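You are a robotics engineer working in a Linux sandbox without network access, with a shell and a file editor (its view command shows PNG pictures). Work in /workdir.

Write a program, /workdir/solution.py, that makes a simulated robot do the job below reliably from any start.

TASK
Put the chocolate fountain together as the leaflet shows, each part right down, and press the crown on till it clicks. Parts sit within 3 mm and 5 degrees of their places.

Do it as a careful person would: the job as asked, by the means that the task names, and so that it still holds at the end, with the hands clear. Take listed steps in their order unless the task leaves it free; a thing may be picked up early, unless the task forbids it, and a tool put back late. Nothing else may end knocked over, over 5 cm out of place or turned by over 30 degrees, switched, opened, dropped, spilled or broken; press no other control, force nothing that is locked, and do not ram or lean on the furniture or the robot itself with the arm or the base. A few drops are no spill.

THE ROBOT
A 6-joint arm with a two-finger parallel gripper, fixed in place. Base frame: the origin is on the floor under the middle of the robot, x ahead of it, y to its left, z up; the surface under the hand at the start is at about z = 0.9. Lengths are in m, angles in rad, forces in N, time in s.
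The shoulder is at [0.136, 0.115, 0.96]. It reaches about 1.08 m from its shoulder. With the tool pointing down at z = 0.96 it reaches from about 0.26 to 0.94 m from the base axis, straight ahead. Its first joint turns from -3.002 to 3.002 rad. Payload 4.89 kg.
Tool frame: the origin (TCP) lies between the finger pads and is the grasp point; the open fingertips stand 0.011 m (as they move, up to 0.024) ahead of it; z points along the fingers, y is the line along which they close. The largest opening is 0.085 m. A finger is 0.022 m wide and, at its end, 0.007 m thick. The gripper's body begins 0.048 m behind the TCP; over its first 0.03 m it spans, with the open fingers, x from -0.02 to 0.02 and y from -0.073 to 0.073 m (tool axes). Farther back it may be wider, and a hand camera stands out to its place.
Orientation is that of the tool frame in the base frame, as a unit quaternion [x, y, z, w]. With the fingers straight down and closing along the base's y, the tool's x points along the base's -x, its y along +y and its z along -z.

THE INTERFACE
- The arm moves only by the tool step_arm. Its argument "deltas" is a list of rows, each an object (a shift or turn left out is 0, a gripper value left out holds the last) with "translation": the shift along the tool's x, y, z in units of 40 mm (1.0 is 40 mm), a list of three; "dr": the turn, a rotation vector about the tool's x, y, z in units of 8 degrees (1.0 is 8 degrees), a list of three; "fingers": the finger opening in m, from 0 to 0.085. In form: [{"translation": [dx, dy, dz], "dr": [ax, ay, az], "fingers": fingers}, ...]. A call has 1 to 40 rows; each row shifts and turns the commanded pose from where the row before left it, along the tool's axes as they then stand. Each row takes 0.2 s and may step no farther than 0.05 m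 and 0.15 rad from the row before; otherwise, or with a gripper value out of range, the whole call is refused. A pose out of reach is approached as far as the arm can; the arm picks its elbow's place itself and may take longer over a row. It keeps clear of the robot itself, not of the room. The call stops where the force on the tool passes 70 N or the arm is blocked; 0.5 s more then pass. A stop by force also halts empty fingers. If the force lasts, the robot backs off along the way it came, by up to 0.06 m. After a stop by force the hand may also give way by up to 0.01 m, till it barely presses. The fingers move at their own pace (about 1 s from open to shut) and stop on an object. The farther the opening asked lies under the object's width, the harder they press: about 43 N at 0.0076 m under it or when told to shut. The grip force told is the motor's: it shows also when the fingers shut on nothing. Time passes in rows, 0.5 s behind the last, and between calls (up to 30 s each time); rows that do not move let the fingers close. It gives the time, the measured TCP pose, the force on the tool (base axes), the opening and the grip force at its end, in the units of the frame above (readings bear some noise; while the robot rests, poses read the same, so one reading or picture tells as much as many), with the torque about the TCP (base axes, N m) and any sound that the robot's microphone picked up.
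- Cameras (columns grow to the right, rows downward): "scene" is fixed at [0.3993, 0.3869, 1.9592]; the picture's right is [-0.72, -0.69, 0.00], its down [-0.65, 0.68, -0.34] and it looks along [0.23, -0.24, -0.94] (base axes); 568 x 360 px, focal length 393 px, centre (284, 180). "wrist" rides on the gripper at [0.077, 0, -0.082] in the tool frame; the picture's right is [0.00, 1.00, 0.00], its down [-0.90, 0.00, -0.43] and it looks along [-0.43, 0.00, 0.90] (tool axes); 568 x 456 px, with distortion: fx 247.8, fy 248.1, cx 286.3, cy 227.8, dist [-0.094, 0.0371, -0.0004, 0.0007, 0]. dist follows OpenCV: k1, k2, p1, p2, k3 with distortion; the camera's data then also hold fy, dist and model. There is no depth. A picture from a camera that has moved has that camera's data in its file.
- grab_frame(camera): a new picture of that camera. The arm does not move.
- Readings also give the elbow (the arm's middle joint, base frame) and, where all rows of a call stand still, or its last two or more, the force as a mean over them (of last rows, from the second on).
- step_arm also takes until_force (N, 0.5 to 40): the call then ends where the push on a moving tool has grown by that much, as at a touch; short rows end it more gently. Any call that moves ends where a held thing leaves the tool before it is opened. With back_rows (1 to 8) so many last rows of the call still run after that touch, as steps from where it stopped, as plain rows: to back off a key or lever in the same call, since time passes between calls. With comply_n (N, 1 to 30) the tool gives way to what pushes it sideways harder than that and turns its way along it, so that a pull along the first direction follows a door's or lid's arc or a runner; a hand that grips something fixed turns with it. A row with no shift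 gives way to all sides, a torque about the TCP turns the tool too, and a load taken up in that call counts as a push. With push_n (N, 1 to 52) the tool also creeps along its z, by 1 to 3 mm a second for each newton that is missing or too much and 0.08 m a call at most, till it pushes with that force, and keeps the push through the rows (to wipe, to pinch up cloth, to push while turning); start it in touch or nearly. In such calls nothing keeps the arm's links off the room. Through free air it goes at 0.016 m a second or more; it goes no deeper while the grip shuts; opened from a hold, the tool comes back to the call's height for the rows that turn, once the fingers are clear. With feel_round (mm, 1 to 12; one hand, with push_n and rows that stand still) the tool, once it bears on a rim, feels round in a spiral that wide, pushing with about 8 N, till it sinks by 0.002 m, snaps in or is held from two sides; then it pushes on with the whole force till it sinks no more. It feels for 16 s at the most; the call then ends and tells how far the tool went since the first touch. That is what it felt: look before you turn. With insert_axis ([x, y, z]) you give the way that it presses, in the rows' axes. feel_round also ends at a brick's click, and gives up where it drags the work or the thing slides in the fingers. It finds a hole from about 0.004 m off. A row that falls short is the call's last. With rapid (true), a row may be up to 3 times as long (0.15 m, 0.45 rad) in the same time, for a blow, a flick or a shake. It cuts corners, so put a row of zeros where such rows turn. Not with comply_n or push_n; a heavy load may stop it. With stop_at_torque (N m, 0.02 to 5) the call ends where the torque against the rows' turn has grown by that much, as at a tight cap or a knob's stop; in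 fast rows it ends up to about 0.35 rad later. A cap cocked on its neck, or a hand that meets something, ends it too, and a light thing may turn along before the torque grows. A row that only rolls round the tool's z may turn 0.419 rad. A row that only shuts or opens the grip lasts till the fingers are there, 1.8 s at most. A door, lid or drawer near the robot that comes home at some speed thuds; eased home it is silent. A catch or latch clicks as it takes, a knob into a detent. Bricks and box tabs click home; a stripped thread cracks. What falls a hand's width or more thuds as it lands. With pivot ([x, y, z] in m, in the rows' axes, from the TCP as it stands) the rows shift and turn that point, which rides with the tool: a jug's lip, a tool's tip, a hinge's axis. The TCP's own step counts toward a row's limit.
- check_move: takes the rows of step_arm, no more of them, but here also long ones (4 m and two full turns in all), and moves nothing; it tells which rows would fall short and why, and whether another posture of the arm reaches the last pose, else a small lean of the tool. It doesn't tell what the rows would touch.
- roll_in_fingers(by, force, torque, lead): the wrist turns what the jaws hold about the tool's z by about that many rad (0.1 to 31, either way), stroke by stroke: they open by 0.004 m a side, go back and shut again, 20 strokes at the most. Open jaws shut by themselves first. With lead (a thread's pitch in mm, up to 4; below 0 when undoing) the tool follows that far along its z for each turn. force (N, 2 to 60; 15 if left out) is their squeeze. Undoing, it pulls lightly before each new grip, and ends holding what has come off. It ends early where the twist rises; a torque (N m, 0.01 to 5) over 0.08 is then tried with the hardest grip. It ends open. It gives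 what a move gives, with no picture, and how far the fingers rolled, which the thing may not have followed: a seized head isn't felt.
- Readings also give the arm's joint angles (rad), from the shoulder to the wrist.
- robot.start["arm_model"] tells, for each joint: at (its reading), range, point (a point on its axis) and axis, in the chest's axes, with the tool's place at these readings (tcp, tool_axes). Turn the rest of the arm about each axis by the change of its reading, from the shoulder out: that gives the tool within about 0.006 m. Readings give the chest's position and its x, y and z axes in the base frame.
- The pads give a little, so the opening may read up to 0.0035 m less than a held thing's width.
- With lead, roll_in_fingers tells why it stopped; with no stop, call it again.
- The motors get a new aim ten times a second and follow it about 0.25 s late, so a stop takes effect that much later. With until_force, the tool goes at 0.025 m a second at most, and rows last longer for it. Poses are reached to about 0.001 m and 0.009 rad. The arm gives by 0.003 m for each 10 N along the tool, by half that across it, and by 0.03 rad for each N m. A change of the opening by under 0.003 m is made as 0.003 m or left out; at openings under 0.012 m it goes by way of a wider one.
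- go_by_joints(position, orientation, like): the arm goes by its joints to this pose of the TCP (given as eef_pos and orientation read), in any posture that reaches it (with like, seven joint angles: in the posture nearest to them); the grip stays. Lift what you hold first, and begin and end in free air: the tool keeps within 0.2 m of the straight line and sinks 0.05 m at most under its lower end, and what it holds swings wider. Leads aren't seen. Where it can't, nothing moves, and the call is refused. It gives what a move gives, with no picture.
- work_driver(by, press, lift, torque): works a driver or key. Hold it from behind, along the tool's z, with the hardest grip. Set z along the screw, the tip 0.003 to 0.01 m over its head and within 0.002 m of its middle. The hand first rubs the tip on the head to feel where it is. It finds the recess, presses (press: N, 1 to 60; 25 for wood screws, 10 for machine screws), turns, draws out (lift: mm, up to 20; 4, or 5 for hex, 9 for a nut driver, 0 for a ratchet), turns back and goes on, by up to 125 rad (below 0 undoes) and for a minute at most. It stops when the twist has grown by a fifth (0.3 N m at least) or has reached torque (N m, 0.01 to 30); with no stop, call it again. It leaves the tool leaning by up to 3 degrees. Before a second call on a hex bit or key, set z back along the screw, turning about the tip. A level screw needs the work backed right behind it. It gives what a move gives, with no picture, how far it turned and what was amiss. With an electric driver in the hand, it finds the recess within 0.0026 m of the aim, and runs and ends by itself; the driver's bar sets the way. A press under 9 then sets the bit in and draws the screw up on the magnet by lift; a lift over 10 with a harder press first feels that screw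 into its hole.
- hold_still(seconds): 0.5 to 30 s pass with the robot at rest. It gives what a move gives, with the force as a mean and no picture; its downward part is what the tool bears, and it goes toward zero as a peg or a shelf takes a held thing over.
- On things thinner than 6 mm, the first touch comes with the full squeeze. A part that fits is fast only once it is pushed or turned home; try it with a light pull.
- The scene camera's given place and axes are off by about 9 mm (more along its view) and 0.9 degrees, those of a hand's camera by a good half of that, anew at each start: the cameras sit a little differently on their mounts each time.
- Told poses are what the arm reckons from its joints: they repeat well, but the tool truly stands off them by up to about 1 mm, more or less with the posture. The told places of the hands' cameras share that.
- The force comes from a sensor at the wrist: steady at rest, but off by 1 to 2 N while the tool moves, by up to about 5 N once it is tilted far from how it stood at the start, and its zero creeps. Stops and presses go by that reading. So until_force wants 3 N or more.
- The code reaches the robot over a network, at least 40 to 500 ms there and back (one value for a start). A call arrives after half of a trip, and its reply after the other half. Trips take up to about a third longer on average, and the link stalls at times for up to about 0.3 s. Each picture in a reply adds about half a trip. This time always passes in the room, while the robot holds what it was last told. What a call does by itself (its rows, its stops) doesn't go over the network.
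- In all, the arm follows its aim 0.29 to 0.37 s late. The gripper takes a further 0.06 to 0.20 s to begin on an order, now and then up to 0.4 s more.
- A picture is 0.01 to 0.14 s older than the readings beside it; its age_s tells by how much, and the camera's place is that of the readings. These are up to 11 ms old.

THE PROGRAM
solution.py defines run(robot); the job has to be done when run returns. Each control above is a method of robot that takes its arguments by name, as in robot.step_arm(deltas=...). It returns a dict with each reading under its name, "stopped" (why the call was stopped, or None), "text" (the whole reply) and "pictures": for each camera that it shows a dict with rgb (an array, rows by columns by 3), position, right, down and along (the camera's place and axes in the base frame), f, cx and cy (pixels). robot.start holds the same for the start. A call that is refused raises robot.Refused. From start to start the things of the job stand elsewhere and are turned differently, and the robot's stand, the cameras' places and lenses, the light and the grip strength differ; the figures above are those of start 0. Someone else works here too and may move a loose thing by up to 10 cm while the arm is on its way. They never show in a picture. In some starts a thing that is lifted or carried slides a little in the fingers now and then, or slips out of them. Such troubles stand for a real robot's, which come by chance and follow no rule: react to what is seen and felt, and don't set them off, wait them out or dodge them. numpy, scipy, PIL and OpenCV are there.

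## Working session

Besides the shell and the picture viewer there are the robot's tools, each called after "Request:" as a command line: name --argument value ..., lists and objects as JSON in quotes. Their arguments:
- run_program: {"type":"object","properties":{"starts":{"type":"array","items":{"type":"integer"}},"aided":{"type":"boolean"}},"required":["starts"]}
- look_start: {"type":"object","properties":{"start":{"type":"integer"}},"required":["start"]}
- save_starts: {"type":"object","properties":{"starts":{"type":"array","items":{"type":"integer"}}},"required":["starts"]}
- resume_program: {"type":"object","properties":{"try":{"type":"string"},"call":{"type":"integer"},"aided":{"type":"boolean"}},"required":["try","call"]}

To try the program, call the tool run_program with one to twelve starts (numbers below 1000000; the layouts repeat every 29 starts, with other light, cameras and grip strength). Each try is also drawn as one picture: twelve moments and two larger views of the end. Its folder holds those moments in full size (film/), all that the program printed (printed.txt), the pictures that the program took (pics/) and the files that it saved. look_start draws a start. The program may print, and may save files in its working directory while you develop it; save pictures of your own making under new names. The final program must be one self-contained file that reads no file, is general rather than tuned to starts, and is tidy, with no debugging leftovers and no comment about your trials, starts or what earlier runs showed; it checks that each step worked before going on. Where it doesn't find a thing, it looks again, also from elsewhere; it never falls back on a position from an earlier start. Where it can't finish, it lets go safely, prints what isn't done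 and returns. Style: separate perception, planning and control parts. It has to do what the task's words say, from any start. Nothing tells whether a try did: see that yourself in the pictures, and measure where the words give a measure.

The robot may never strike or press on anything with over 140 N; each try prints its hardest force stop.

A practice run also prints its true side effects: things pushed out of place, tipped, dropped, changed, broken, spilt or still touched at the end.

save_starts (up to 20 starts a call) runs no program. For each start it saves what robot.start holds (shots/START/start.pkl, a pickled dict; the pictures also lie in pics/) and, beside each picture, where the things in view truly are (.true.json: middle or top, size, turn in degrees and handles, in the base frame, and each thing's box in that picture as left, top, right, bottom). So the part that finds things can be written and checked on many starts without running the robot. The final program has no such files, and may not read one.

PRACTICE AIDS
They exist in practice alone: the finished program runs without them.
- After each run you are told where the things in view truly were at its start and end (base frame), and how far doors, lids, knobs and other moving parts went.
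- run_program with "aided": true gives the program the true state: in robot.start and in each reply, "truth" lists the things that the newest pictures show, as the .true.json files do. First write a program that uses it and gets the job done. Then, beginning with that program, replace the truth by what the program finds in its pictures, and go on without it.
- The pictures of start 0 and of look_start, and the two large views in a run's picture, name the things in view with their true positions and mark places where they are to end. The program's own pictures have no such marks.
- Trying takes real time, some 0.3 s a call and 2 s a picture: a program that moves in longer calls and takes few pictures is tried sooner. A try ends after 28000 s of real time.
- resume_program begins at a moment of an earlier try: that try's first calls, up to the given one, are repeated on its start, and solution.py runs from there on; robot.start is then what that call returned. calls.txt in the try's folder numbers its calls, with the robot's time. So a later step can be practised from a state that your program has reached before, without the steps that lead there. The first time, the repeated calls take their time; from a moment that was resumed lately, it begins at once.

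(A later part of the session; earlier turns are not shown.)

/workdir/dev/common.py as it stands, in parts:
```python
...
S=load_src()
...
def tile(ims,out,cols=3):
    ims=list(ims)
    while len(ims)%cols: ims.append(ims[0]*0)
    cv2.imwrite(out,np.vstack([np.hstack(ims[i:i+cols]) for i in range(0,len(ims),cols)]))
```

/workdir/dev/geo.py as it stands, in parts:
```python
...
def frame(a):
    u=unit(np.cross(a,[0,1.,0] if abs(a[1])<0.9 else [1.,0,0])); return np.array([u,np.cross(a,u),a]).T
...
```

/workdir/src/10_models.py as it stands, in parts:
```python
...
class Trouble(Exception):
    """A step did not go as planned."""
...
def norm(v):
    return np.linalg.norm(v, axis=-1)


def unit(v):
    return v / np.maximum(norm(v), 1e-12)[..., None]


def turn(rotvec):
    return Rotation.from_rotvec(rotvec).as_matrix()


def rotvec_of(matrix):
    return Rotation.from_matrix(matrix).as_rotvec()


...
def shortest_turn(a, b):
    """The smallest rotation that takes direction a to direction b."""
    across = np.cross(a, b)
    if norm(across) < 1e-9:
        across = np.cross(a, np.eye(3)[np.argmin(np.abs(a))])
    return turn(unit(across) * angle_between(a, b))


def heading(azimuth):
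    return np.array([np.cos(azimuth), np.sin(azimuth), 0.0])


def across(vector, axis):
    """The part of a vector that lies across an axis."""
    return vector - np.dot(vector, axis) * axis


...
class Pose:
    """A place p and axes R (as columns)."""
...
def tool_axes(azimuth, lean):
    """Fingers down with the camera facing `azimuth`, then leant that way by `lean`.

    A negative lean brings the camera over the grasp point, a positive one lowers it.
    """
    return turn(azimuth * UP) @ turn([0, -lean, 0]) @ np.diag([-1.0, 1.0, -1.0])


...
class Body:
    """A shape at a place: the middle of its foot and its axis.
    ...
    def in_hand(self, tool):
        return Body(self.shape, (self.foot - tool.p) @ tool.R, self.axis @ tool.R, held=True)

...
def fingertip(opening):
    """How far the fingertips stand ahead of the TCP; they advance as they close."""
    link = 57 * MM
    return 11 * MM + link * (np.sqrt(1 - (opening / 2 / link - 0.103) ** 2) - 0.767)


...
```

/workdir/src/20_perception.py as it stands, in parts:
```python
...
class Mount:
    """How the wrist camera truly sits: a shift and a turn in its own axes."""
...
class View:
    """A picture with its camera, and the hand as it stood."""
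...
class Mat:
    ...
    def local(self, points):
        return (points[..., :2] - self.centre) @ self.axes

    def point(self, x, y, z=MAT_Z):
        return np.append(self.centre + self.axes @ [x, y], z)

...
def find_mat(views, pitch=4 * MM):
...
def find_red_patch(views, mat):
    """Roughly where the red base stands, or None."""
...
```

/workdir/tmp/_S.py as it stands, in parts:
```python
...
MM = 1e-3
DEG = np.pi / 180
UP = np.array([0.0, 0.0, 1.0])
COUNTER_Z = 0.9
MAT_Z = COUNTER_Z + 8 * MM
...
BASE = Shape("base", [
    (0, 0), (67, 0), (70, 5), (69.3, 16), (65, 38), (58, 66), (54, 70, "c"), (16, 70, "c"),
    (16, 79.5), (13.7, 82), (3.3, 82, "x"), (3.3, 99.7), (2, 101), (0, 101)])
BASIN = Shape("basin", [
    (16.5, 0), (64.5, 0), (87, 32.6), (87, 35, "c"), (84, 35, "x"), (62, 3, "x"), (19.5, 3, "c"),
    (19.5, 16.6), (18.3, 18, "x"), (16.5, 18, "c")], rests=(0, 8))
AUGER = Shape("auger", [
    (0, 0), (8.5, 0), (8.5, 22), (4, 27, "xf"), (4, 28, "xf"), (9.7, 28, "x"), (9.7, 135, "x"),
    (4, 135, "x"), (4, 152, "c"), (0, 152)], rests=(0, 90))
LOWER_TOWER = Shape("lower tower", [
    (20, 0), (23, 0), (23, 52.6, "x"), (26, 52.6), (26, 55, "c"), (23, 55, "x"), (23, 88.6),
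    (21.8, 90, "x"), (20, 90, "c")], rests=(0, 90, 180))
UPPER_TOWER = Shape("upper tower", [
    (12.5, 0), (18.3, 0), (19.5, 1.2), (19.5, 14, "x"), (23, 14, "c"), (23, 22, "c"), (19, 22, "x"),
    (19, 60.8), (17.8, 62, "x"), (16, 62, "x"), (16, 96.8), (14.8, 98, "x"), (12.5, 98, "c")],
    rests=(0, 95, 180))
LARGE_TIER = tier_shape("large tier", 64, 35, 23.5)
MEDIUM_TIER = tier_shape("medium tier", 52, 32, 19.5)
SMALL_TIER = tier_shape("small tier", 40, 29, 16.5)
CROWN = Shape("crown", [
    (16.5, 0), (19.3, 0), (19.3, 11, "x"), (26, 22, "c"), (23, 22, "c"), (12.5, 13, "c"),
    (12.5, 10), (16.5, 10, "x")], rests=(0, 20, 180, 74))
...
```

View /workdir/tmp/a.png

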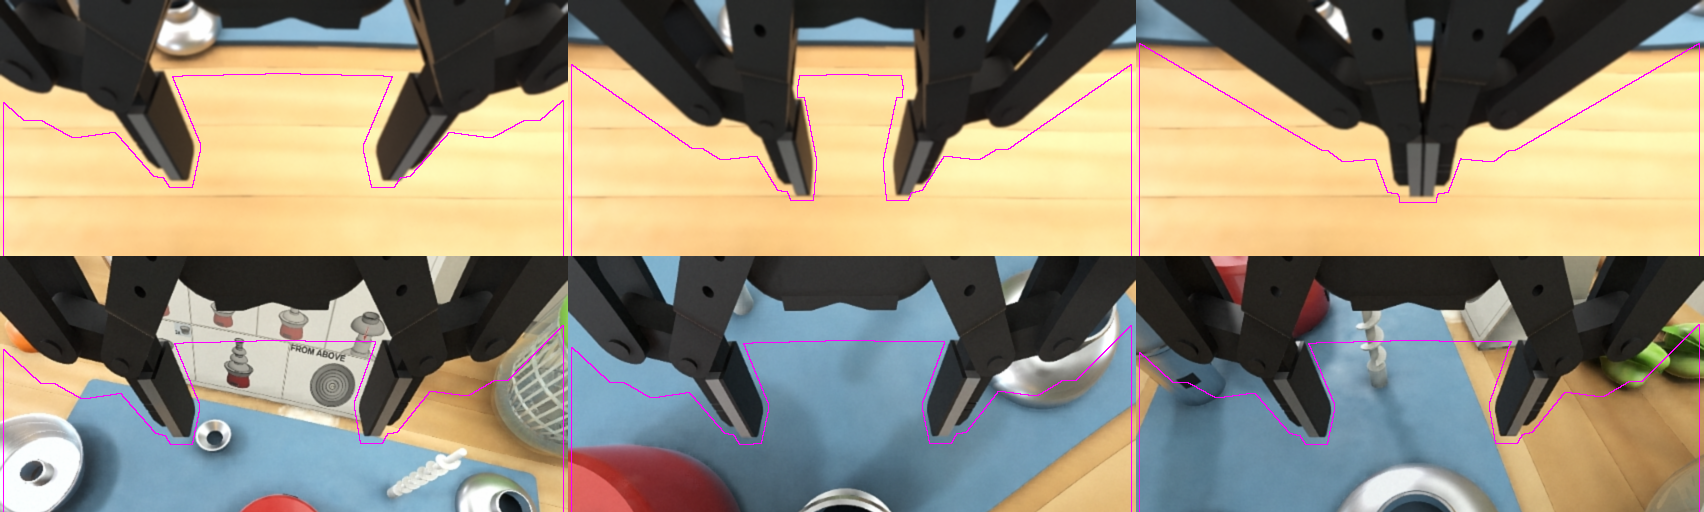

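```bash
cd /workdir; cat > src/30_planning.py <<'E'


# ======================================================================== planning

CAMERA = np.array([0.077, 0.0, -0.082])
CLEAR_SIGHT = unit(np.array([-0.16, 0.0, 1.0]))     # the middle of what the fingers leave in view


class Kinematics:
    """The arm, elbow up; joint angles come as rows of six."""

    def __init__(self, start):
        model = start["arm_model"]
        points, axes = np.array(model["point"]), np.array(model["axis"])
        self.shoulder = points[0] + start["chest position"]
        self.upper_arm, self.forearm = (
            norm(across(points[j] - points[i], unit(axes[1]))) for i, j in ((1, 3), (3, 4)))
        self.side = (points[5] - points[0]) @ unit(axes[1])
        self.wrist = abs((points[6] - points[5]) @ unit(axes[5]))
        self.hand = (np.array(model["tcp"]) - points[5]) @ unit(axes[6])
        self.low, self.high = np.array(model["range"])[[0, 1, 3, 4, 5, 6]].T
        self.low[[2, 4]], self.high[4] = (0.2, 0.25), np.pi - 0.25

    @staticmethod
    def _plane(swing):
        zero = np.zeros_like(swing)
        return (np.stack([np.cos(swing), np.sin(swing), zero], -1),
                np.stack([-np.sin(swing), np.cos(swing), zero], -1))

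    def solve(self, p, R):
        """Joint angles for tool poses; NaN where out of reach."""
        x, z = R[..., 0], R[..., 2]
        centre = p - self.hand * z - self.shoulder
        with np.errstate(invalid="ignore"):
            swing = np.arctan2(centre[..., 1], centre[..., 0]) - np.arcsin(self.side / norm(centre[..., :2]))
            out, left = self._plane(swing)
            link = unit(np.cross(z, left))
            first = centre - self.wrist * link
            u, v = (first * out).sum(-1), first[..., 2]
            a, b = self.upper_arm, self.forearm
            elbow = np.arccos((u * u + v * v - a * a - b * b) / (2 * a * b))
            lift = np.arctan2(u, v) - np.arctan2(b * np.sin(elbow), a + b * np.cos(elbow))
            pitch = np.arctan2(-link[..., 2], (link * out).sum(-1))
            roll = np.arctan2((np.cross(-link, x) * z).sum(-1), -(link * x).sum(-1))
            bend = np.arccos((z * left).sum(-1))
        return np.stack([swing, lift, elbow, lift + elbow - pitch, bend, roll], -1)

    def slack(self, joints):
        """How far the nearest joint is from its end; negative where out of reach."""
        return np.nan_to_num(np.minimum(joints - self.low, self.high - joints).min(-1), nan=-1)

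    def place(self, joints):
        """The tool's place and axes, and the elbow and wrist joints' places."""
        swing, lift, elbow, wrist, bend, roll = (joints[..., i, None] for i in range(6))
        out, left = self._plane(swing[..., 0])
        at_elbow = self.shoulder + self.upper_arm * (np.sin(lift) * out + np.cos(lift) * UP)
        first = at_elbow + self.forearm * (np.sin(lift + elbow) * out + np.cos(lift + elbow) * UP)
        pitch = lift + elbow - wrist
        link = np.cos(pitch) * out - np.sin(pitch) * UP
        second = first + self.side * left
        centre = second + self.wrist * link
        z = np.cos(bend) * left + np.sin(bend) * np.cross(left, link)
        x = -np.cos(roll) * link - np.sin(roll) * np.cross(z, link)
        R = np.stack([x, np.cross(z, x), z], -1)
        return centre + self.hand * z, R, (at_elbow, first, second, centre)


def hand_balls(opening):
    """Balls (x, y, z, radius in the tool frame) that cover the pads, and the rest of the hand."""
    y, z = opening / 2 / MM, fingertip(opening) / MM
    pads = [(x, y + 3.5, z - back, 3.5) for x in (-8.5, 0, 8.5) for back in (2.5, 10, 18, 26, 34)]
    pads += [(x, y + 9, z - back, 5.5) for x in (-4, 4) for back in (11, 21, 31)]
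    links = [(x, y + side, z - back, 9) for x in (-6, 6) for side, back in ((11, 42), (22, 43))]
    links += [(x, y + 10 + (5 - y) * k, z - 54 - (26 + z - 54 + 30) * k, 9)
              for x in (-11, 11) for k in (0, 0.33, 0.67)]
    links += [(0, y + 24 + (34 - y) * k, z - 45 - (z + 20) * k, 15) for k in (0.35, 0.7, 1)]
    links += [(x, side, -58, 10) for x in (-11, 11) for side in (8, 26)] + [(0, 30, -80, 24)]
    body = [(0, 0, -100, 41), (0, 0, -135, 44), (0, 0, -170, 44), (0, 0, -205, 44),
            (80, 0, -97, 27), (58, 0, -118, 20)]

    def mirrored(balls):
        return balls + [(a, -b, c, r) for a, b, c, r in balls]
    return np.array(mirrored(pads)) * MM, np.array(mirrored(links) + body) * MM


def body_balls(body, radius=5 * MM):
    """Balls that line the outside of a body."""
    shape, axes = body.shape, shortest_turn(UP, body.axis)
    hull = cv2.convexHull(np.float32(np.r_[shape.corners, shape.corners * [-1, 1]]))[:, 0]
    rings = [a + (b - a) * k for a, b in zip(hull, np.roll(hull, -1, 0)) if min(a[0], b[0]) > 0
             for k in np.linspace(0, 1, 2 + int(norm(b - a) / 0.02))]
    rings = np.unique(np.round(np.array(rings) / (2 * MM)), axis=0) * 2 * MM
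    points = np.array([max(r - radius, 0) * heading(t) + np.clip(h, radius, shape.height - radius) * UP
                       for r, h in rings for t in np.linspace(0, 2 * np.pi, 5 + int(r / (5 * MM)), False)])
    return np.c_[body.foot + points @ axes.T, np.full(len(points), radius)]


@dataclass
class Room:
    """What the hand has to keep clear of."""
    kinematics: Kinematics
    mat: Mat = None
    bodies: dict = field(default_factory=dict)
    unsure: bool = True     # a part may stand anywhere

    def _fixed_distance(self, points):
        """To the counter, and to the space behind and beside the mat where other things stand."""
        z = points[..., 2]
        if self.mat is None:
            return z - (COUNTER_Z + 0.2)
        x, y = np.moveaxis(self.mat.local(points), -1, 0)
        (deep, wide), side = self.mat.half, np.abs(y)
        blocks = [(np.maximum(np.abs(x) - deep, side - wide), MAT_Z),
                  (deep + 0.012 + 0.2 * (z - COUNTER_Z) - x, COUNTER_Z + 0.3),
                  (np.maximum(wide + 0.1 - side, -deep - 0.1 - x), COUNTER_Z + 0.12),
                  (np.maximum(wide + 0.25 - side, -deep - 0.1 - x), COUNTER_Z + 0.45)]
        if self.unsure:
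            blocks.append((-deep - 0.25 - x, MAT_Z + AUGER.height))
        distance = z - COUNTER_Z
        for beside, top in blocks:
            outside = np.hypot(np.maximum(beside, 0), np.maximum(z - top, 0))
            distance = np.minimum(distance, outside + np.minimum(np.maximum(beside, z - top), 0))
        return distance

    def gap(self, points, radii, without=(), fixed=True):
        """The smallest gap between balls (..., n, 3) and the room."""
        distance = self._fixed_distance(points) if fixed else np.full(points.shape[:-1], 1.0)
        for shape, body in self.bodies.items():
            if shape not in without:
                distance = np.minimum(distance, body.distance(points))
        return (distance - radii).min(-1)

    def arm_gap(self, joints):
        """The gap between the arm's links and the room, or the hand."""
        p, R, (elbow, first, second, centre) = self.kinematics.place(joints)
        forearm = np.stack([elbow + (first - elbow) * k for k in np.linspace(0, 1, 9)], -2)
        wrist = np.stack([(first + second) / 2, second, second + 0.25 * (second - centre),
                          (second + centre) / 2, centre, centre - 0.02 * R[..., 2]], -2)
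        gap = np.minimum(self.gap(forearm, np.linspace(0.06, 0.048, 9)), self.gap(wrist, 0.048))
        hand = carried(np.array([[0.08, 0, -0.1], [0, 0.06, -0.06], [0, -0.06, -0.06], [0, 0, 0]]), p, R)
        return np.minimum(gap, norm(hand[..., None, :] - forearm[..., None, :, :]).min((-1, -2)) - 0.09)


def carried(points, p, R):
    """Points of the tool frame in the base frame, for each of many tool poses."""
    return p[..., None, :] + points[:, :3] @ np.swapaxes(R, -1, -2)


@dataclass(frozen=True)
class Step:
    """One picture of the leaflet, with how its part is gripped."""
    shape: Shape
    onto: Shape
    seat: float         # height of its foot over the foot of the part that it sits on
    sleeve: float       # length of the close fit
    width: float        # where it is gripped
    low: float          # height of the fingers' lowest corner on it
    lean: float         # the lean of the hand that suits it best


def _step(shape, onto, seat, sleeve, width, low, lean):
    return Step(shape, onto, seat * MM, sleeve * MM, width * MM, low * MM, lean * DEG)


BASE_GRIP = _step(BASE, None, 0, 0, 32, 71.5, 0)
LEAFLET = (
    _step(BASIN, BASE, 70, 12, 39, 4.5, -40),
    _step(AUGER, BASE, 82, 19, 8, 138, 15),
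    _step(LOWER_TOWER, BASIN, 3, 15, 46, 63, -50),
    _step(LARGE_TIER, LOWER_TOWER, 32, 35, 53, 25, -50),
    _step(UPPER_TOWER, LOWER_TOWER, 76, 14, 32, 70, -40),
    _step(MEDIUM_TIER, UPPER_TOWER, 2, 40, 45, 22, -50),
    _step(SMALL_TIER, UPPER_TOWER, 45, 36, 39, 19, -45),
    _step(CROWN, UPPER_TOWER, 88, 10, 52, 11, -35),
)
AZIMUTHS = np.arange(24) * 15 * DEG
FINGER_ROOM = 16 * MM       # how much wider than a part the fingers open


def grip_for(step, lean, back=0.0):
    """The part in the tool's frame, gripped with the hand leant against its axis."""
    sign = 1 if lean >= 0 else -1
    R = tool_axes(0, lean)
    ahead = np.interp(abs(lean) / DEG, [0, 20, 35, 50, 90], [-11, -6, -1, 2.5, 12]) * MM - back
    corner = np.array([sign * ahead, 0, step.low])
    tool = Pose(corner - R @ [sign * 11 * MM, 0, fingertip(step.width)], R)
    return Body(step.shape, np.zeros(3), UP).in_hand(tool)


def tool_poses(held, goal, azimuths=AZIMUTHS):
    """Tool poses that bring a held body to a goal, all round the goal's axis."""
    R = turn(azimuths[:, None] * goal.axis) @ shortest_turn(held.axis, goal.axis)
    return goal.foot - R @ held.foot, R


def nearest_tool_pose(tool, held, goal):
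    """The tool pose that brings a held body to a goal with the least turn."""
    R = shortest_turn(tool.R @ held.axis, goal.axis) @ tool.R
    return Pose(goal.foot - R @ held.foot, R)


def stroke_cost(room, p, R, shifts, opening, touched):
    """How poor straight strokes from tool poses are; infinite where they cannot be made.

    The pads may come close to the shapes in `touched`, and to what those rest on.
    """
    p = p[:, None] + np.asarray(shifts)
    R = np.broadcast_to(R[:, None], p.shape + (3,))
    joints = room.kinematics.solve(p, R)
    slack = room.kinematics.slack(joints).min(1)
    cost = np.full(len(p), np.inf)
    ok = (slack > 0.06) & (np.ptp(np.nan_to_num(joints[..., 5]), axis=1) < 1.5)
    if ok.any():
        p, R, (pads, rest) = p[ok], R[ok], hand_balls(opening)
        pad_gap = room.gap(carried(pads, p, R), pads[:, 3], without=touched).min(1)
        hand_gap = room.gap(carried(rest, p, R), rest[:, 3]).min(1)
        arm_gap = room.arm_gap(joints[ok]).min(1)
        cost[ok] = np.where(
            (pad_gap > 1.5 * MM) & (hand_gap > 3 * MM) & (arm_gap > 12 * MM),
            sum(4 * np.maximum(1 - have / want, 0) ** 2 for have, want in (
                (pad_gap, 10 * MM), (hand_gap, 18 * MM), (arm_gap, 50 * MM), (slack[ok], 0.4))),
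            np.inf)
    return cost, joints[:, 0]


def lift_direction(body):
    return body.axis if body.tilt < 45 * DEG else UP


def hover_height(step, body):
    """How far over its grip the open hand is clear of a part."""
    if body.tilt < 45 * DEG:
        return max(step.shape.height - step.low, 0) + 25 * MM
    return step.shape.radius + 45 * MM


def entry_height(room, goal, stack):
    """How far over its place a part has to be to pass over the stack."""
    return max((room.bodies[shape].top - goal.foot) @ goal.axis for shape in stack) + 12 * MM


def plan_placing(room, step, held, goal, rise, joints):
    """The best tool pose for setting a held part on a goal from `rise` above: (cost, pose, joints)."""
    p, R = tool_poses(held, goal)
    shifts = np.linspace(0, rise + 15 * MM, 2 + int(rise / 0.025))[:, None] * goal.axis
    around = replace(room, bodies={s: b for s, b in room.bodies.items() if s is not step.shape})
    cost, ends = stroke_cost(around, p, R, shifts, step.width + FINGER_ROOM, ())
    cost = cost + 0.1 * np.nan_to_num(np.abs(ends - joints).sum(-1))
    best = np.argmin(cost)
    return cost[best], Pose(p[best], R[best]), ends[best]


def plan_grip(room, step, goal, rise, joints, shunned=()):
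    """The grip that suits both where a part is and where it is to go: (held body, tool pose)."""
    body = room.bodies[step.shape]
    shifts = np.linspace(0, hover_height(step, body), 4)[:, None] * lift_direction(body)
    backs = (0,) if body.tilt < 45 * DEG else (0, 4 * MM, 8 * MM)
    best = (np.inf, None, None)
    for lean, back in product(sorted(np.arange(-75, 76, 5) * DEG, key=lambda a: abs(a - step.lean)), backs):
        misfit = ((lean - step.lean) / (20 * DEG)) ** 2
        misfit = min(misfit, 3 + 0.3 * np.sqrt(misfit)) + back / (6 * MM)
        if misfit > best[0]:
            continue
        held = grip_for(step, lean, back)
        p, R = tool_poses(held, body)
        cost, starts = stroke_cost(room, p, R, shifts, step.width + FINGER_ROOM, (step.shape,))
        cost = cost + misfit + 0.05 * np.nan_to_num(np.abs(starts - joints).sum(-1))
        for pose in shunned:
            cost[(R * pose.R).sum((1, 2)) > 1 + 2 * np.cos(25 * DEG)] += 5
        for i in np.argsort(cost)[:3]:
            if cost[i] < best[0]:
                total = cost[i] + plan_placing(room, step, held, goal, rise, starts[i])[0]
                if total < best[0]:
                    best = (total, held, Pose(p[i], R[i]))
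    if best[1] is None:
        raise Trouble(f"there is no room to grip the {step.shape.name}")
    return best[1:]


def moving_balls(opening, held):
    balls = list(hand_balls(opening))
    return np.concatenate(balls + ([] if held is None else [body_balls(held)]))


def plan_lift(room, tool, opening, held, height):
    """A shift that raises a held part out from among its neighbours."""
    balls = moving_balls(opening, held)
    ways = [UP] + [UP + slant * heading(a) for slant in (0.2, 0.5) for a in AZIMUTHS[::2]]
    p = tool.p + np.array(ways)[:, None] * np.linspace(0.2, 1, 6)[:, None] * height
    R = np.broadcast_to(tool.R, p.shape + (3,))
    gap = room.gap(carried(balls, p, R), balls[:, 3], without=(held.shape,), fixed=False).min(1)
    merit = np.minimum(gap, 15 * MM) - 5 * MM * norm(np.array(ways)[:, :2])
    merit -= room.kinematics.slack(room.kinematics.solve(p, R)).min(1) < 0.02
    return ways[np.argmax(merit)] * height


def plan_route(room, start, goal, opening, held=None):
    """Joint angles to pass through, in straight lines, from one tool pose to another."""
    kinematics, balls = room.kinematics, moving_balls(opening, held)
    without = () if held is None else (held.shape,)

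    def gaps(joints):
        p, R, _ = kinematics.place(joints)
        return np.minimum(room.gap(carried(balls, p, R), balls[:, 3], without), room.arm_gap(joints) - 5 * MM), p

    def detours(pose):
        inward = -unit(pose.p * [1, 1, 0])
        shifts = [rise * UP + back * inward for back in (0, 0.08, 0.2, 0.35) for rise in (0, 0.05, 0.11, 0.18, 0.27)]
        joints = kinematics.solve(pose.p + np.array(shifts), np.tile(pose.R, (len(shifts), 1, 1)))
        return joints[(kinematics.slack(joints) > 0.02) | (np.arange(len(shifts)) == 0)]

    leaving, arriving = detours(start), detours(goal)
    ends = np.array([leaving[0], arriving[0]])
    if np.isnan(ends).any():
        raise Trouble("a pose is out of reach")
    end_gaps, end_places = gaps(ends)
    shortfalls = {}

    def shortfall(a, b):
        """By how much a leg comes closer to things than it should; its ends may lie close."""
        key = a.tobytes() + b.tobytes()
        if key not in shortfalls:
            gap, p = gaps(np.linspace(a, b, 2 + int(travel(a, b) / 0.015)))
            near_ends = end_gaps - 2 * MM + 0.15 * norm(p[:, None] - end_places)
            shortfalls[key] = max(0.0, np.max(np.minimum(near_ends.min(1), 30 * MM) - gap))
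        return shortfalls[key]

    def travel(a, b):
        return np.abs(b - a) @ [0.8, 0.7, 0.4, 0.25, 0.25, 0.1]

    routes = [(ends[0], a, b, ends[1]) for a, b in product(leaving, arriving)]
    routes.sort(key=lambda route: sum(map(travel, route, route[1:])))
    best = (np.inf, None)
    for route in routes:
        worst = max(shortfall(*route[:2]), shortfall(*route[2:]))
        if worst < best[0]:
            best = min(best, (max(worst, shortfall(*route[1:3])), route), key=lambda item: item[0])
        if best[0] == 0:
            break
    if best[0] > 12 * MM:
        raise Trouble("there is no clear way for the arm")
    return best[1]


def plan_sight(room, target, distance, azimuth, lean, opening):
    """A clear tool pose that looks at a point from about the way asked, or None."""
    options = np.array(list(product((1, 1.2, 1.45), np.arange(-4, 5) * 15 * DEG, np.arange(-3, 4) * 10 * DEG)))
    R = np.array([tool_axes(azimuth + a, lean + b) for _, a, b in options])
    p = target - R @ CAMERA - options[:, :1] * distance * (R @ CLEAR_SIGHT)
    cost, _ = stroke_cost(room, p, R, [np.zeros(3)], opening, ())
    cost = 3 * cost + np.abs(options - [1, 0, 0]) @ [2.5, 1, 2]
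    best = np.argmin(cost)
    return Pose(p[best], R[best]) if np.isfinite(cost[best]) else None
E
cat > src/40_control.py <<'E'


# ======================================================================== control

class Stopped(Trouble):
    """A move ended before its goal."""


class Arm:
    """The robot's controls, in poses of the base frame."""

    def __init__(self, robot, room):
        self.robot, self.room = robot, room
        self.mount = Mount()
        self.held = None
        self.sounds = []
        self._read(robot.start)
        self.aim = self.tool

    def _read(self, reply):
        self.tool = Pose(np.array(reply["eef_pos"], float), Rotation.from_quat(reply["orientation"]).as_matrix())
        self.force = np.array(reply.get("mean force", reply["contact_force"]), float)
        self.opening = reply["opening"]
        self.sounds += [line for line in reply["text"].splitlines() if line.startswith(("sound", "heard"))]

    @property
    def joints(self):
        return self.room.kinematics.solve(self.aim.p, self.aim.R)

    def follow(self, poses, **options):
        """Step through poses, one a row; gives why the arm stopped early, or None."""
        for first in range(0, len(poses), 40):
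            rows = []
            for pose in poses[first:first + 40]:
                rows.append({"translation": ((pose.p - self.aim.p) @ self.aim.R / 0.04).tolist(),
                             "dr": (rotvec_of(self.aim.R.T @ pose.R) / (8 * DEG)).tolist()})
                self.aim = pose
            reply = self.robot.step_arm(deltas=rows, **options)
            self._read(reply)
            if reply["stopped"]:
                self.aim = self.tool
                return reply["stopped"]
        return None

    def line(self, goal, stride=0.02, **options):
        """Move straight to a pose; gives why the arm stopped early, or None."""
        start = self.aim
        twist = rotvec_of(goal.R @ start.R.T)
        count = int(max(norm(goal.p - start.p) / stride, norm(twist) / 0.1)) + 1
        return self.follow([Pose(start.p + k * (goal.p - start.p), turn(k * twist) @ start.R)
                            for k in np.arange(1, count + 1) / count], **options)

    def move(self, goal, stride=0.02, **options):
        """Move straight to a pose that nothing should be in the way of."""
        why = self.line(goal, stride, **options)
        if why:
            raise Stopped(why)

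    def travel(self, goal):
        """Go to a pose by a way that keeps clear of the room."""
        route = plan_route(self.room, self.aim, goal, self.opening, self.held)
        joints = np.concatenate([np.linspace(a, b, 200) for a, b in zip(route, route[1:])])
        p, R, _ = self.room.kinematics.place(joints)
        twist = Rotation.from_matrix(R[1:] @ R[:-1].transpose(0, 2, 1)).magnitude()
        rows = np.r_[0, np.cumsum(np.maximum(norm(np.diff(p, axis=0)) / 0.03, twist / 0.1))]
        marks = np.linspace(0, rows[-1], int(rows[-1]) + 2)[1:-1]
        why = self.follow([Pose(p[i], R[i]) for i in np.searchsorted(rows, marks)] + [goal])
        if why:
            raise Stopped(why)
        self.settle(goal)

    def settle(self, goal, within=1.2 * MM):
        """Take out what is left between the pose reached and a goal in free air."""
        if norm(self.tool.p - goal.p) > within or norm(rotvec_of(goal.R @ self.tool.R.T)) > 0.6 * DEG:
            self.aim = self.tool
            self.move(goal)

    def fingers(self, opening):
        self._read(self.robot.step_arm(deltas=[{"fingers": float(np.clip(opening, 0, 0.085))}]))

    def rest(self, seconds=0.5):
        """Stand still; gives the mean force."""
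        self._read(self.robot.hold_still(seconds=seconds))
        return self.force

    def look(self):
        picture = self.robot.grab_frame(camera="wrist")["pictures"]["wrist"]
        return View(picture, self.mount, self.tool, self.opening)

    def look_from_above(self):
        return View(self.robot.grab_frame(camera="scene")["pictures"]["scene"], Mount())
E
cat > src/50_task.py <<'E'


# ======================================================================== the job

class Job:
    def __init__(self, robot):
        self.room = Room(Kinematics(robot.start))
        self.arm = Arm(robot, self.room)
        self.stack = [BASE]

    def look_at(self, target, distance, azimuth, lean):
        pose = plan_sight(self.room, target, distance, azimuth, lean * DEG, self.arm.opening)
        if pose is None:
            return []
        self.arm.travel(pose)
        return [self.arm.look()]

    def first_survey(self):
        room = self.room
        room.mat = find_mat([self.arm.look_from_above()])
        room.mat = replace(room.mat, centre=room.mat.point(room.mat.half[0] - 0.16, 0)[:2], half=np.array([0.16, 0.39]))
        views = []
        for y in (-0.25, 0, 0.25):
            views += self.look_at(room.mat.point(-0.06, y), 0.44, 0, 10)
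        room.mat = find_mat(views)
        print(room.mat)
        base = np.append(find_red_patch(views, room.mat), MAT_Z + 0.05)
        views += self.look_at(room.mat.point(-0.08, 0.22), 0.36, 80 * DEG, 22)
        views += self.look_at(base, 0.24, 150 * DEG, -45)
        views += self.look_at(base, 0.27, 0, 40)
        views += self.look_at(room.mat.point(-0.08, -0.22), 0.36, -80 * DEG, 22)
        views += self.look_at(base, 0.24, -120 * DEG, -35)


def run(robot):
    Job(robot).first_survey()
E
cat > dev/harness.py <<'E'


# ---- development harness
import pickle as _pk, time as _time, traceback as _tb
_real_run = run
LOG = []
class _Spy:
    def __init__(s, r):
        s._r = r; s.start = r.start; s.Refused = r.Refused; s.n = 0
    def __getattr__(s, name):
        f = getattr(s._r, name)
        def g(**kw):
            o = f(**kw); s.n += 1
            LOG.append((name, kw, {k: v for k, v in o.items()}))
            if o.get('stopped'): print(f'   [call {s.n} stopped: {o["stopped"][:110]}]')
            for l in o.get('text', '').splitlines():
                if 'sound' in l or 'heard' in l or 'click' in l: print(f'   [call {s.n} {l}]')
            return o
        return g
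def run(robot):
    np.set_printoptions(precision=2, suppress=True, linewidth=200)
    t = _time.process_time()
    try:
        _real_run(_Spy(robot))
    finally:
        _pk.dump((robot.start, LOG), open('log.pkl', 'wb'))
        print('cpu', round(_time.process_time() - t))
E
cat > build.sh <<'E'
#!/bin/bash
cd /workdir
if [ "$1" = final ]; then cat src/*.py > solution.py; else cat src/*.py dev/harness.py $1 > solution.py; fi
python3 -m py_compile solution.py && rm -rf __pycache__
E
chmod +x build.sh; ./build.sh
cat > dev/t2.py <<'E'
from common import *
import time
from scipy.spatial.transform import Rotation as Rot
class Fake:
    def __init__(s,st): s.start=st
st=pickle.load(open('/workdir/shots/0/start.pkl','rb'));K=S.Kinematics(st);print(vars(K))
R=Rot.from_quat([-0.511, 0.741, -0.244, -0.36]).as_matrix();q=K.solve(np.array([0.6022, 0.2002, 1.1603]),R);print(q,[0.365, 0.606, 0.796, 0.7, 2.19, -0.609]);p,R2,_=K.place(q);print(p,np.abs(R2-R).max())
E
cd dev; python3 t2.py
```

```text
{'shoulder': array([0.06, 0.  , 0.96]), 'upper_arm': np.float64(0.42504280773367514), 'forearm': np.float64(0.39194765436917456), 'side': np.float64(0.1339859906156266), 'wrist': np.float64(0.10002113518941681), 'hand': np.float64(0.2420307230762081), 'low': array([-2.97, -1.66,  0.2 , -1.15,  0.25, -3.05]), 'high': array([2.97, 1.95, 2.86, 4.76, 2.89, 3.05])}
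[ 0.36  0.61  0.79  0.7   2.19 -0.61] [0.365, 0.606, 0.796, 0.7, 2.19, -0.609]
[0.6  0.2  1.16] 1.1102230246251565e-16
```

Request:
run_program --starts '[8,21]' --aided true

```text
start 8: the program ran to its end; ended at 34 s after 17 calls; force stops 0; side effects: none; picture: runs/007_start8/film.png
truly, at the start (base frame, m): fountain base middle [0.758, 0.276, 0.958], turned -99.0 degrees; fountain basin middle [0.744, 0.605, 0.925], turned -173.0 degrees; auger middle [0.785, 0.07, 0.984], turned -90.0 degrees; lower tower middle [0.49, 0.084, 0.925], turned -98.0 degrees; upper tower middle [0.83, 0.436, 0.957], turned -3.0 degrees; large tier middle [0.785, -0.065, 0.925], turned -90.0 degrees; medium tier middle [0.611, -0.049, 0.924], turned 47.0 degrees; small tier middle [0.572, 0.335, 0.922], turned -121.0 degrees; fountain crown middle [0.606, 0.618, 0.917], turned 9.0 degrees
truly, at the end (base frame, m): fountain base middle [0.758, 0.276, 0.958], turned -99.0 degrees; fountain basin middle [0.744, 0.605, 0.925], turned -173.0 degrees; auger middle [0.785, 0.07, 0.984], turned -90.0 degrees; lower tower middle [0.49, 0.084, 0.925], turned -98.0 degrees; upper tower middle [0.83, 0.436, 0.957], turned -3.0 degrees; large tier middle [0.785, -0.065, 0.925], turned -90.0 degrees; medium tier middle [0.611, -0.049, 0.924], turned 47.0 degrees; small tier middle [0.572, 0.335, 0.922], turned -121.0 degrees; fountain crown middle [0.606, 0.618, 0.917], turned 9.0 degrees; blue draining board middle [0.715, 0.22, 0.912], turned -90.0 degrees; fountain leaflet middle [0.99, 0.3, 1.033], turned -90.0 degrees; washed lettuce heart middle [1.038, 0.037, 0.916], turned 102.0 degrees
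Mat(centre=array([0.72, 0.22]), axes=array([[ 1., -0.],
       [ 0.,  1.]]), half=array([0.17, 0.39]))
cpu 1

start 21: the program ran to its end; ended at 42 s after 20 calls; force stops 0; side effects: none; picture: runs/007_start21/film.png
truly, at the start (base frame, m): fountain base middle [0.726, 0.23, 0.958], turned 130.0 degrees; fountain basin middle [0.703, 0.53, 0.925], turned 109.0 degrees; auger middle [0.735, 0.02, 0.984], turned -90.0 degrees; lower tower middle [0.53, 0.238, 0.953], turned -65.0 degrees; upper tower middle [0.414, 0.361, 0.92], turned -100.0 degrees; large tier middle [0.735, -0.115, 0.925], turned -90.0 degrees; medium tier middle [0.549, -0.128, 0.924], turned 140.0 degrees; small tier middle [0.536, 0.123, 0.922], turned -18.0 degrees; fountain crown middle [0.516, 0.557, 0.917], turned 72.0 degrees; blue draining board middle [0.665, 0.17, 0.912], turned -90.0 degrees
truly, at the end (base frame, m): fountain base middle [0.726, 0.23, 0.958], turned 130.0 degrees; fountain basin middle [0.703, 0.53, 0.925], turned 109.0 degrees; auger middle [0.735, 0.02, 0.984], turned -90.0 degrees; lower tower middle [0.53, 0.238, 0.953], turned -65.0 degrees; upper tower middle [0.414, 0.361, 0.92], turned -100.0 degrees; large tier middle [0.735, -0.115, 0.925], turned -90.0 degrees; medium tier middle [0.549, -0.128, 0.924], turned 140.0 degrees; small tier middle [0.536, 0.123, 0.922], turned -18.0 degrees; fountain crown middle [0.516, 0.557, 0.917], turned 72.0 degrees; blue draining board middle [0.665, 0.17, 0.912], turned -90.0 degrees; fountain leaflet middle [0.94, 0.25, 1.033], turned -90.0 degrees; washed lettuce heart middle [0.988, -0.013, 0.916], turned 102.0 degrees
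Mat(centre=array([0.66, 0.17]), axes=array([[ 1., -0.],
       [ 0.,  1.]]), half=array([0.16, 0.39]))
cpu 1
```

```bash
cd /workdir; ls; ls src dev runs; wc -l src/*.py; cat build.sh; cat dev/harness.py; cat dev/common.py
```

```text
build.sh
dev
lib0.py
pics
runs
shots
solution.py
src
start0
tmp
dev:
common.py
dims.py
geo.py
harness.py
shapes0.py
t1.py
t2.py

runs:
002_start1
004_start1
005_start4
006_start6
007_start21
007_start8

src:
10_models.py
20_perception.py
30_planning.py
40_control.py
50_task.py
  264 src/10_models.py
  321 src/20_perception.py
  353 src/30_planning.py
   91 src/40_control.py
   36 src/50_task.py
 1065 total
#!/bin/bash
cd /workdir
if [ "$1" = final ]; then cat src/*.py > solution.py; else cat src/*.py dev/harness.py $1 > solution.py; fi
python3 -m py_compile solution.py && rm -rf __pycache__


# ---- development harness
import pickle as _pk, time as _time, traceback as _tb
_real_run = run
LOG = []
class _Spy:
    def __init__(s, r):
        s._r = r; s.start = r.start; s.Refused = r.Refused; s.n = 0
    def __getattr__(s, name):
        f = getattr(s._r, name)
        def g(**kw):
            o = f(**kw); s.n += 1
            LOG.append((name, kw, {k: v for k, v in o.items()}))
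            if o.get('stopped'): print(f'   [call {s.n} stopped: {o["stopped"][:110]}]')
            for l in o.get('text', '').splitlines():
                if 'sound' in l or 'heard' in l or 'click' in l: print(f'   [call {s.n} {l}]')
            return o
        return g
def run(robot):
    np.set_printoptions(precision=2, suppress=True, linewidth=200)
    t = _time.process_time()
    try:
        _real_run(_Spy(robot))
    finally:
        _pk.dump((robot.start, LOG), open('log.pkl', 'wb'))
        print('cpu', round(_time.process_time() - t))
import sys,glob,pickle,json,types,os
import numpy as np,cv2
np.set_printoptions(precision=2,suppress=True,linewidth=160)
def load_src():
    m=types.ModuleType('S');sys.modules['S']=m
    src=''.join(open(f).read() for f in sorted(glob.glob('/workdir/src/*.py')))
    open('/workdir/tmp/_S.py','w').write(src)
    exec(compile(src,'/workdir/tmp/_S.py','exec'),m.__dict__);return m
S=load_src()
def overlay(view,bodies,scale=2,crop=None,mask=True):
    im=np.uint8(np.clip(view.image,0,255))[:,:,::-1].copy()
    if mask:
        e=cv2.morphologyEx(np.uint8(view.free),cv2.MORPH_GRADIENT,np.ones((2,2),np.uint8))>0; im[e]=(255,0,255)
    im=cv2.resize(im,None,fx=scale,fy=scale,interpolation=cv2.INTER_CUBIC)
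    for b in bodies:
        e=S.outline(view,b,bodies)
        if not len(e.uv): continue
        off,w=S.find_edges(view,e,2)
        for p,o,k in zip(e.uv,off,w):
            cv2.circle(im,tuple(np.int32(((p+.5)*scale-.5)*16).tolist()),14,(0,255,0) if k>0 and abs(o)<.7 else (0,0,255),-1,cv2.LINE_AA,4)
    if crop: im=im[int(crop[1]*scale):int(crop[3]*scale),int(crop[0]*scale):int(crop[2]*scale)]
    return im[::-1,::-1].copy()
def tile(ims,out,cols=3):
    ims=list(ims)
    while len(ims)%cols: ims.append(ims[0]*0)
    cv2.imwrite(out,np.vstack([np.hstack(ims[i:i+cols]) for i in range(0,len(ims),cols)]))
```

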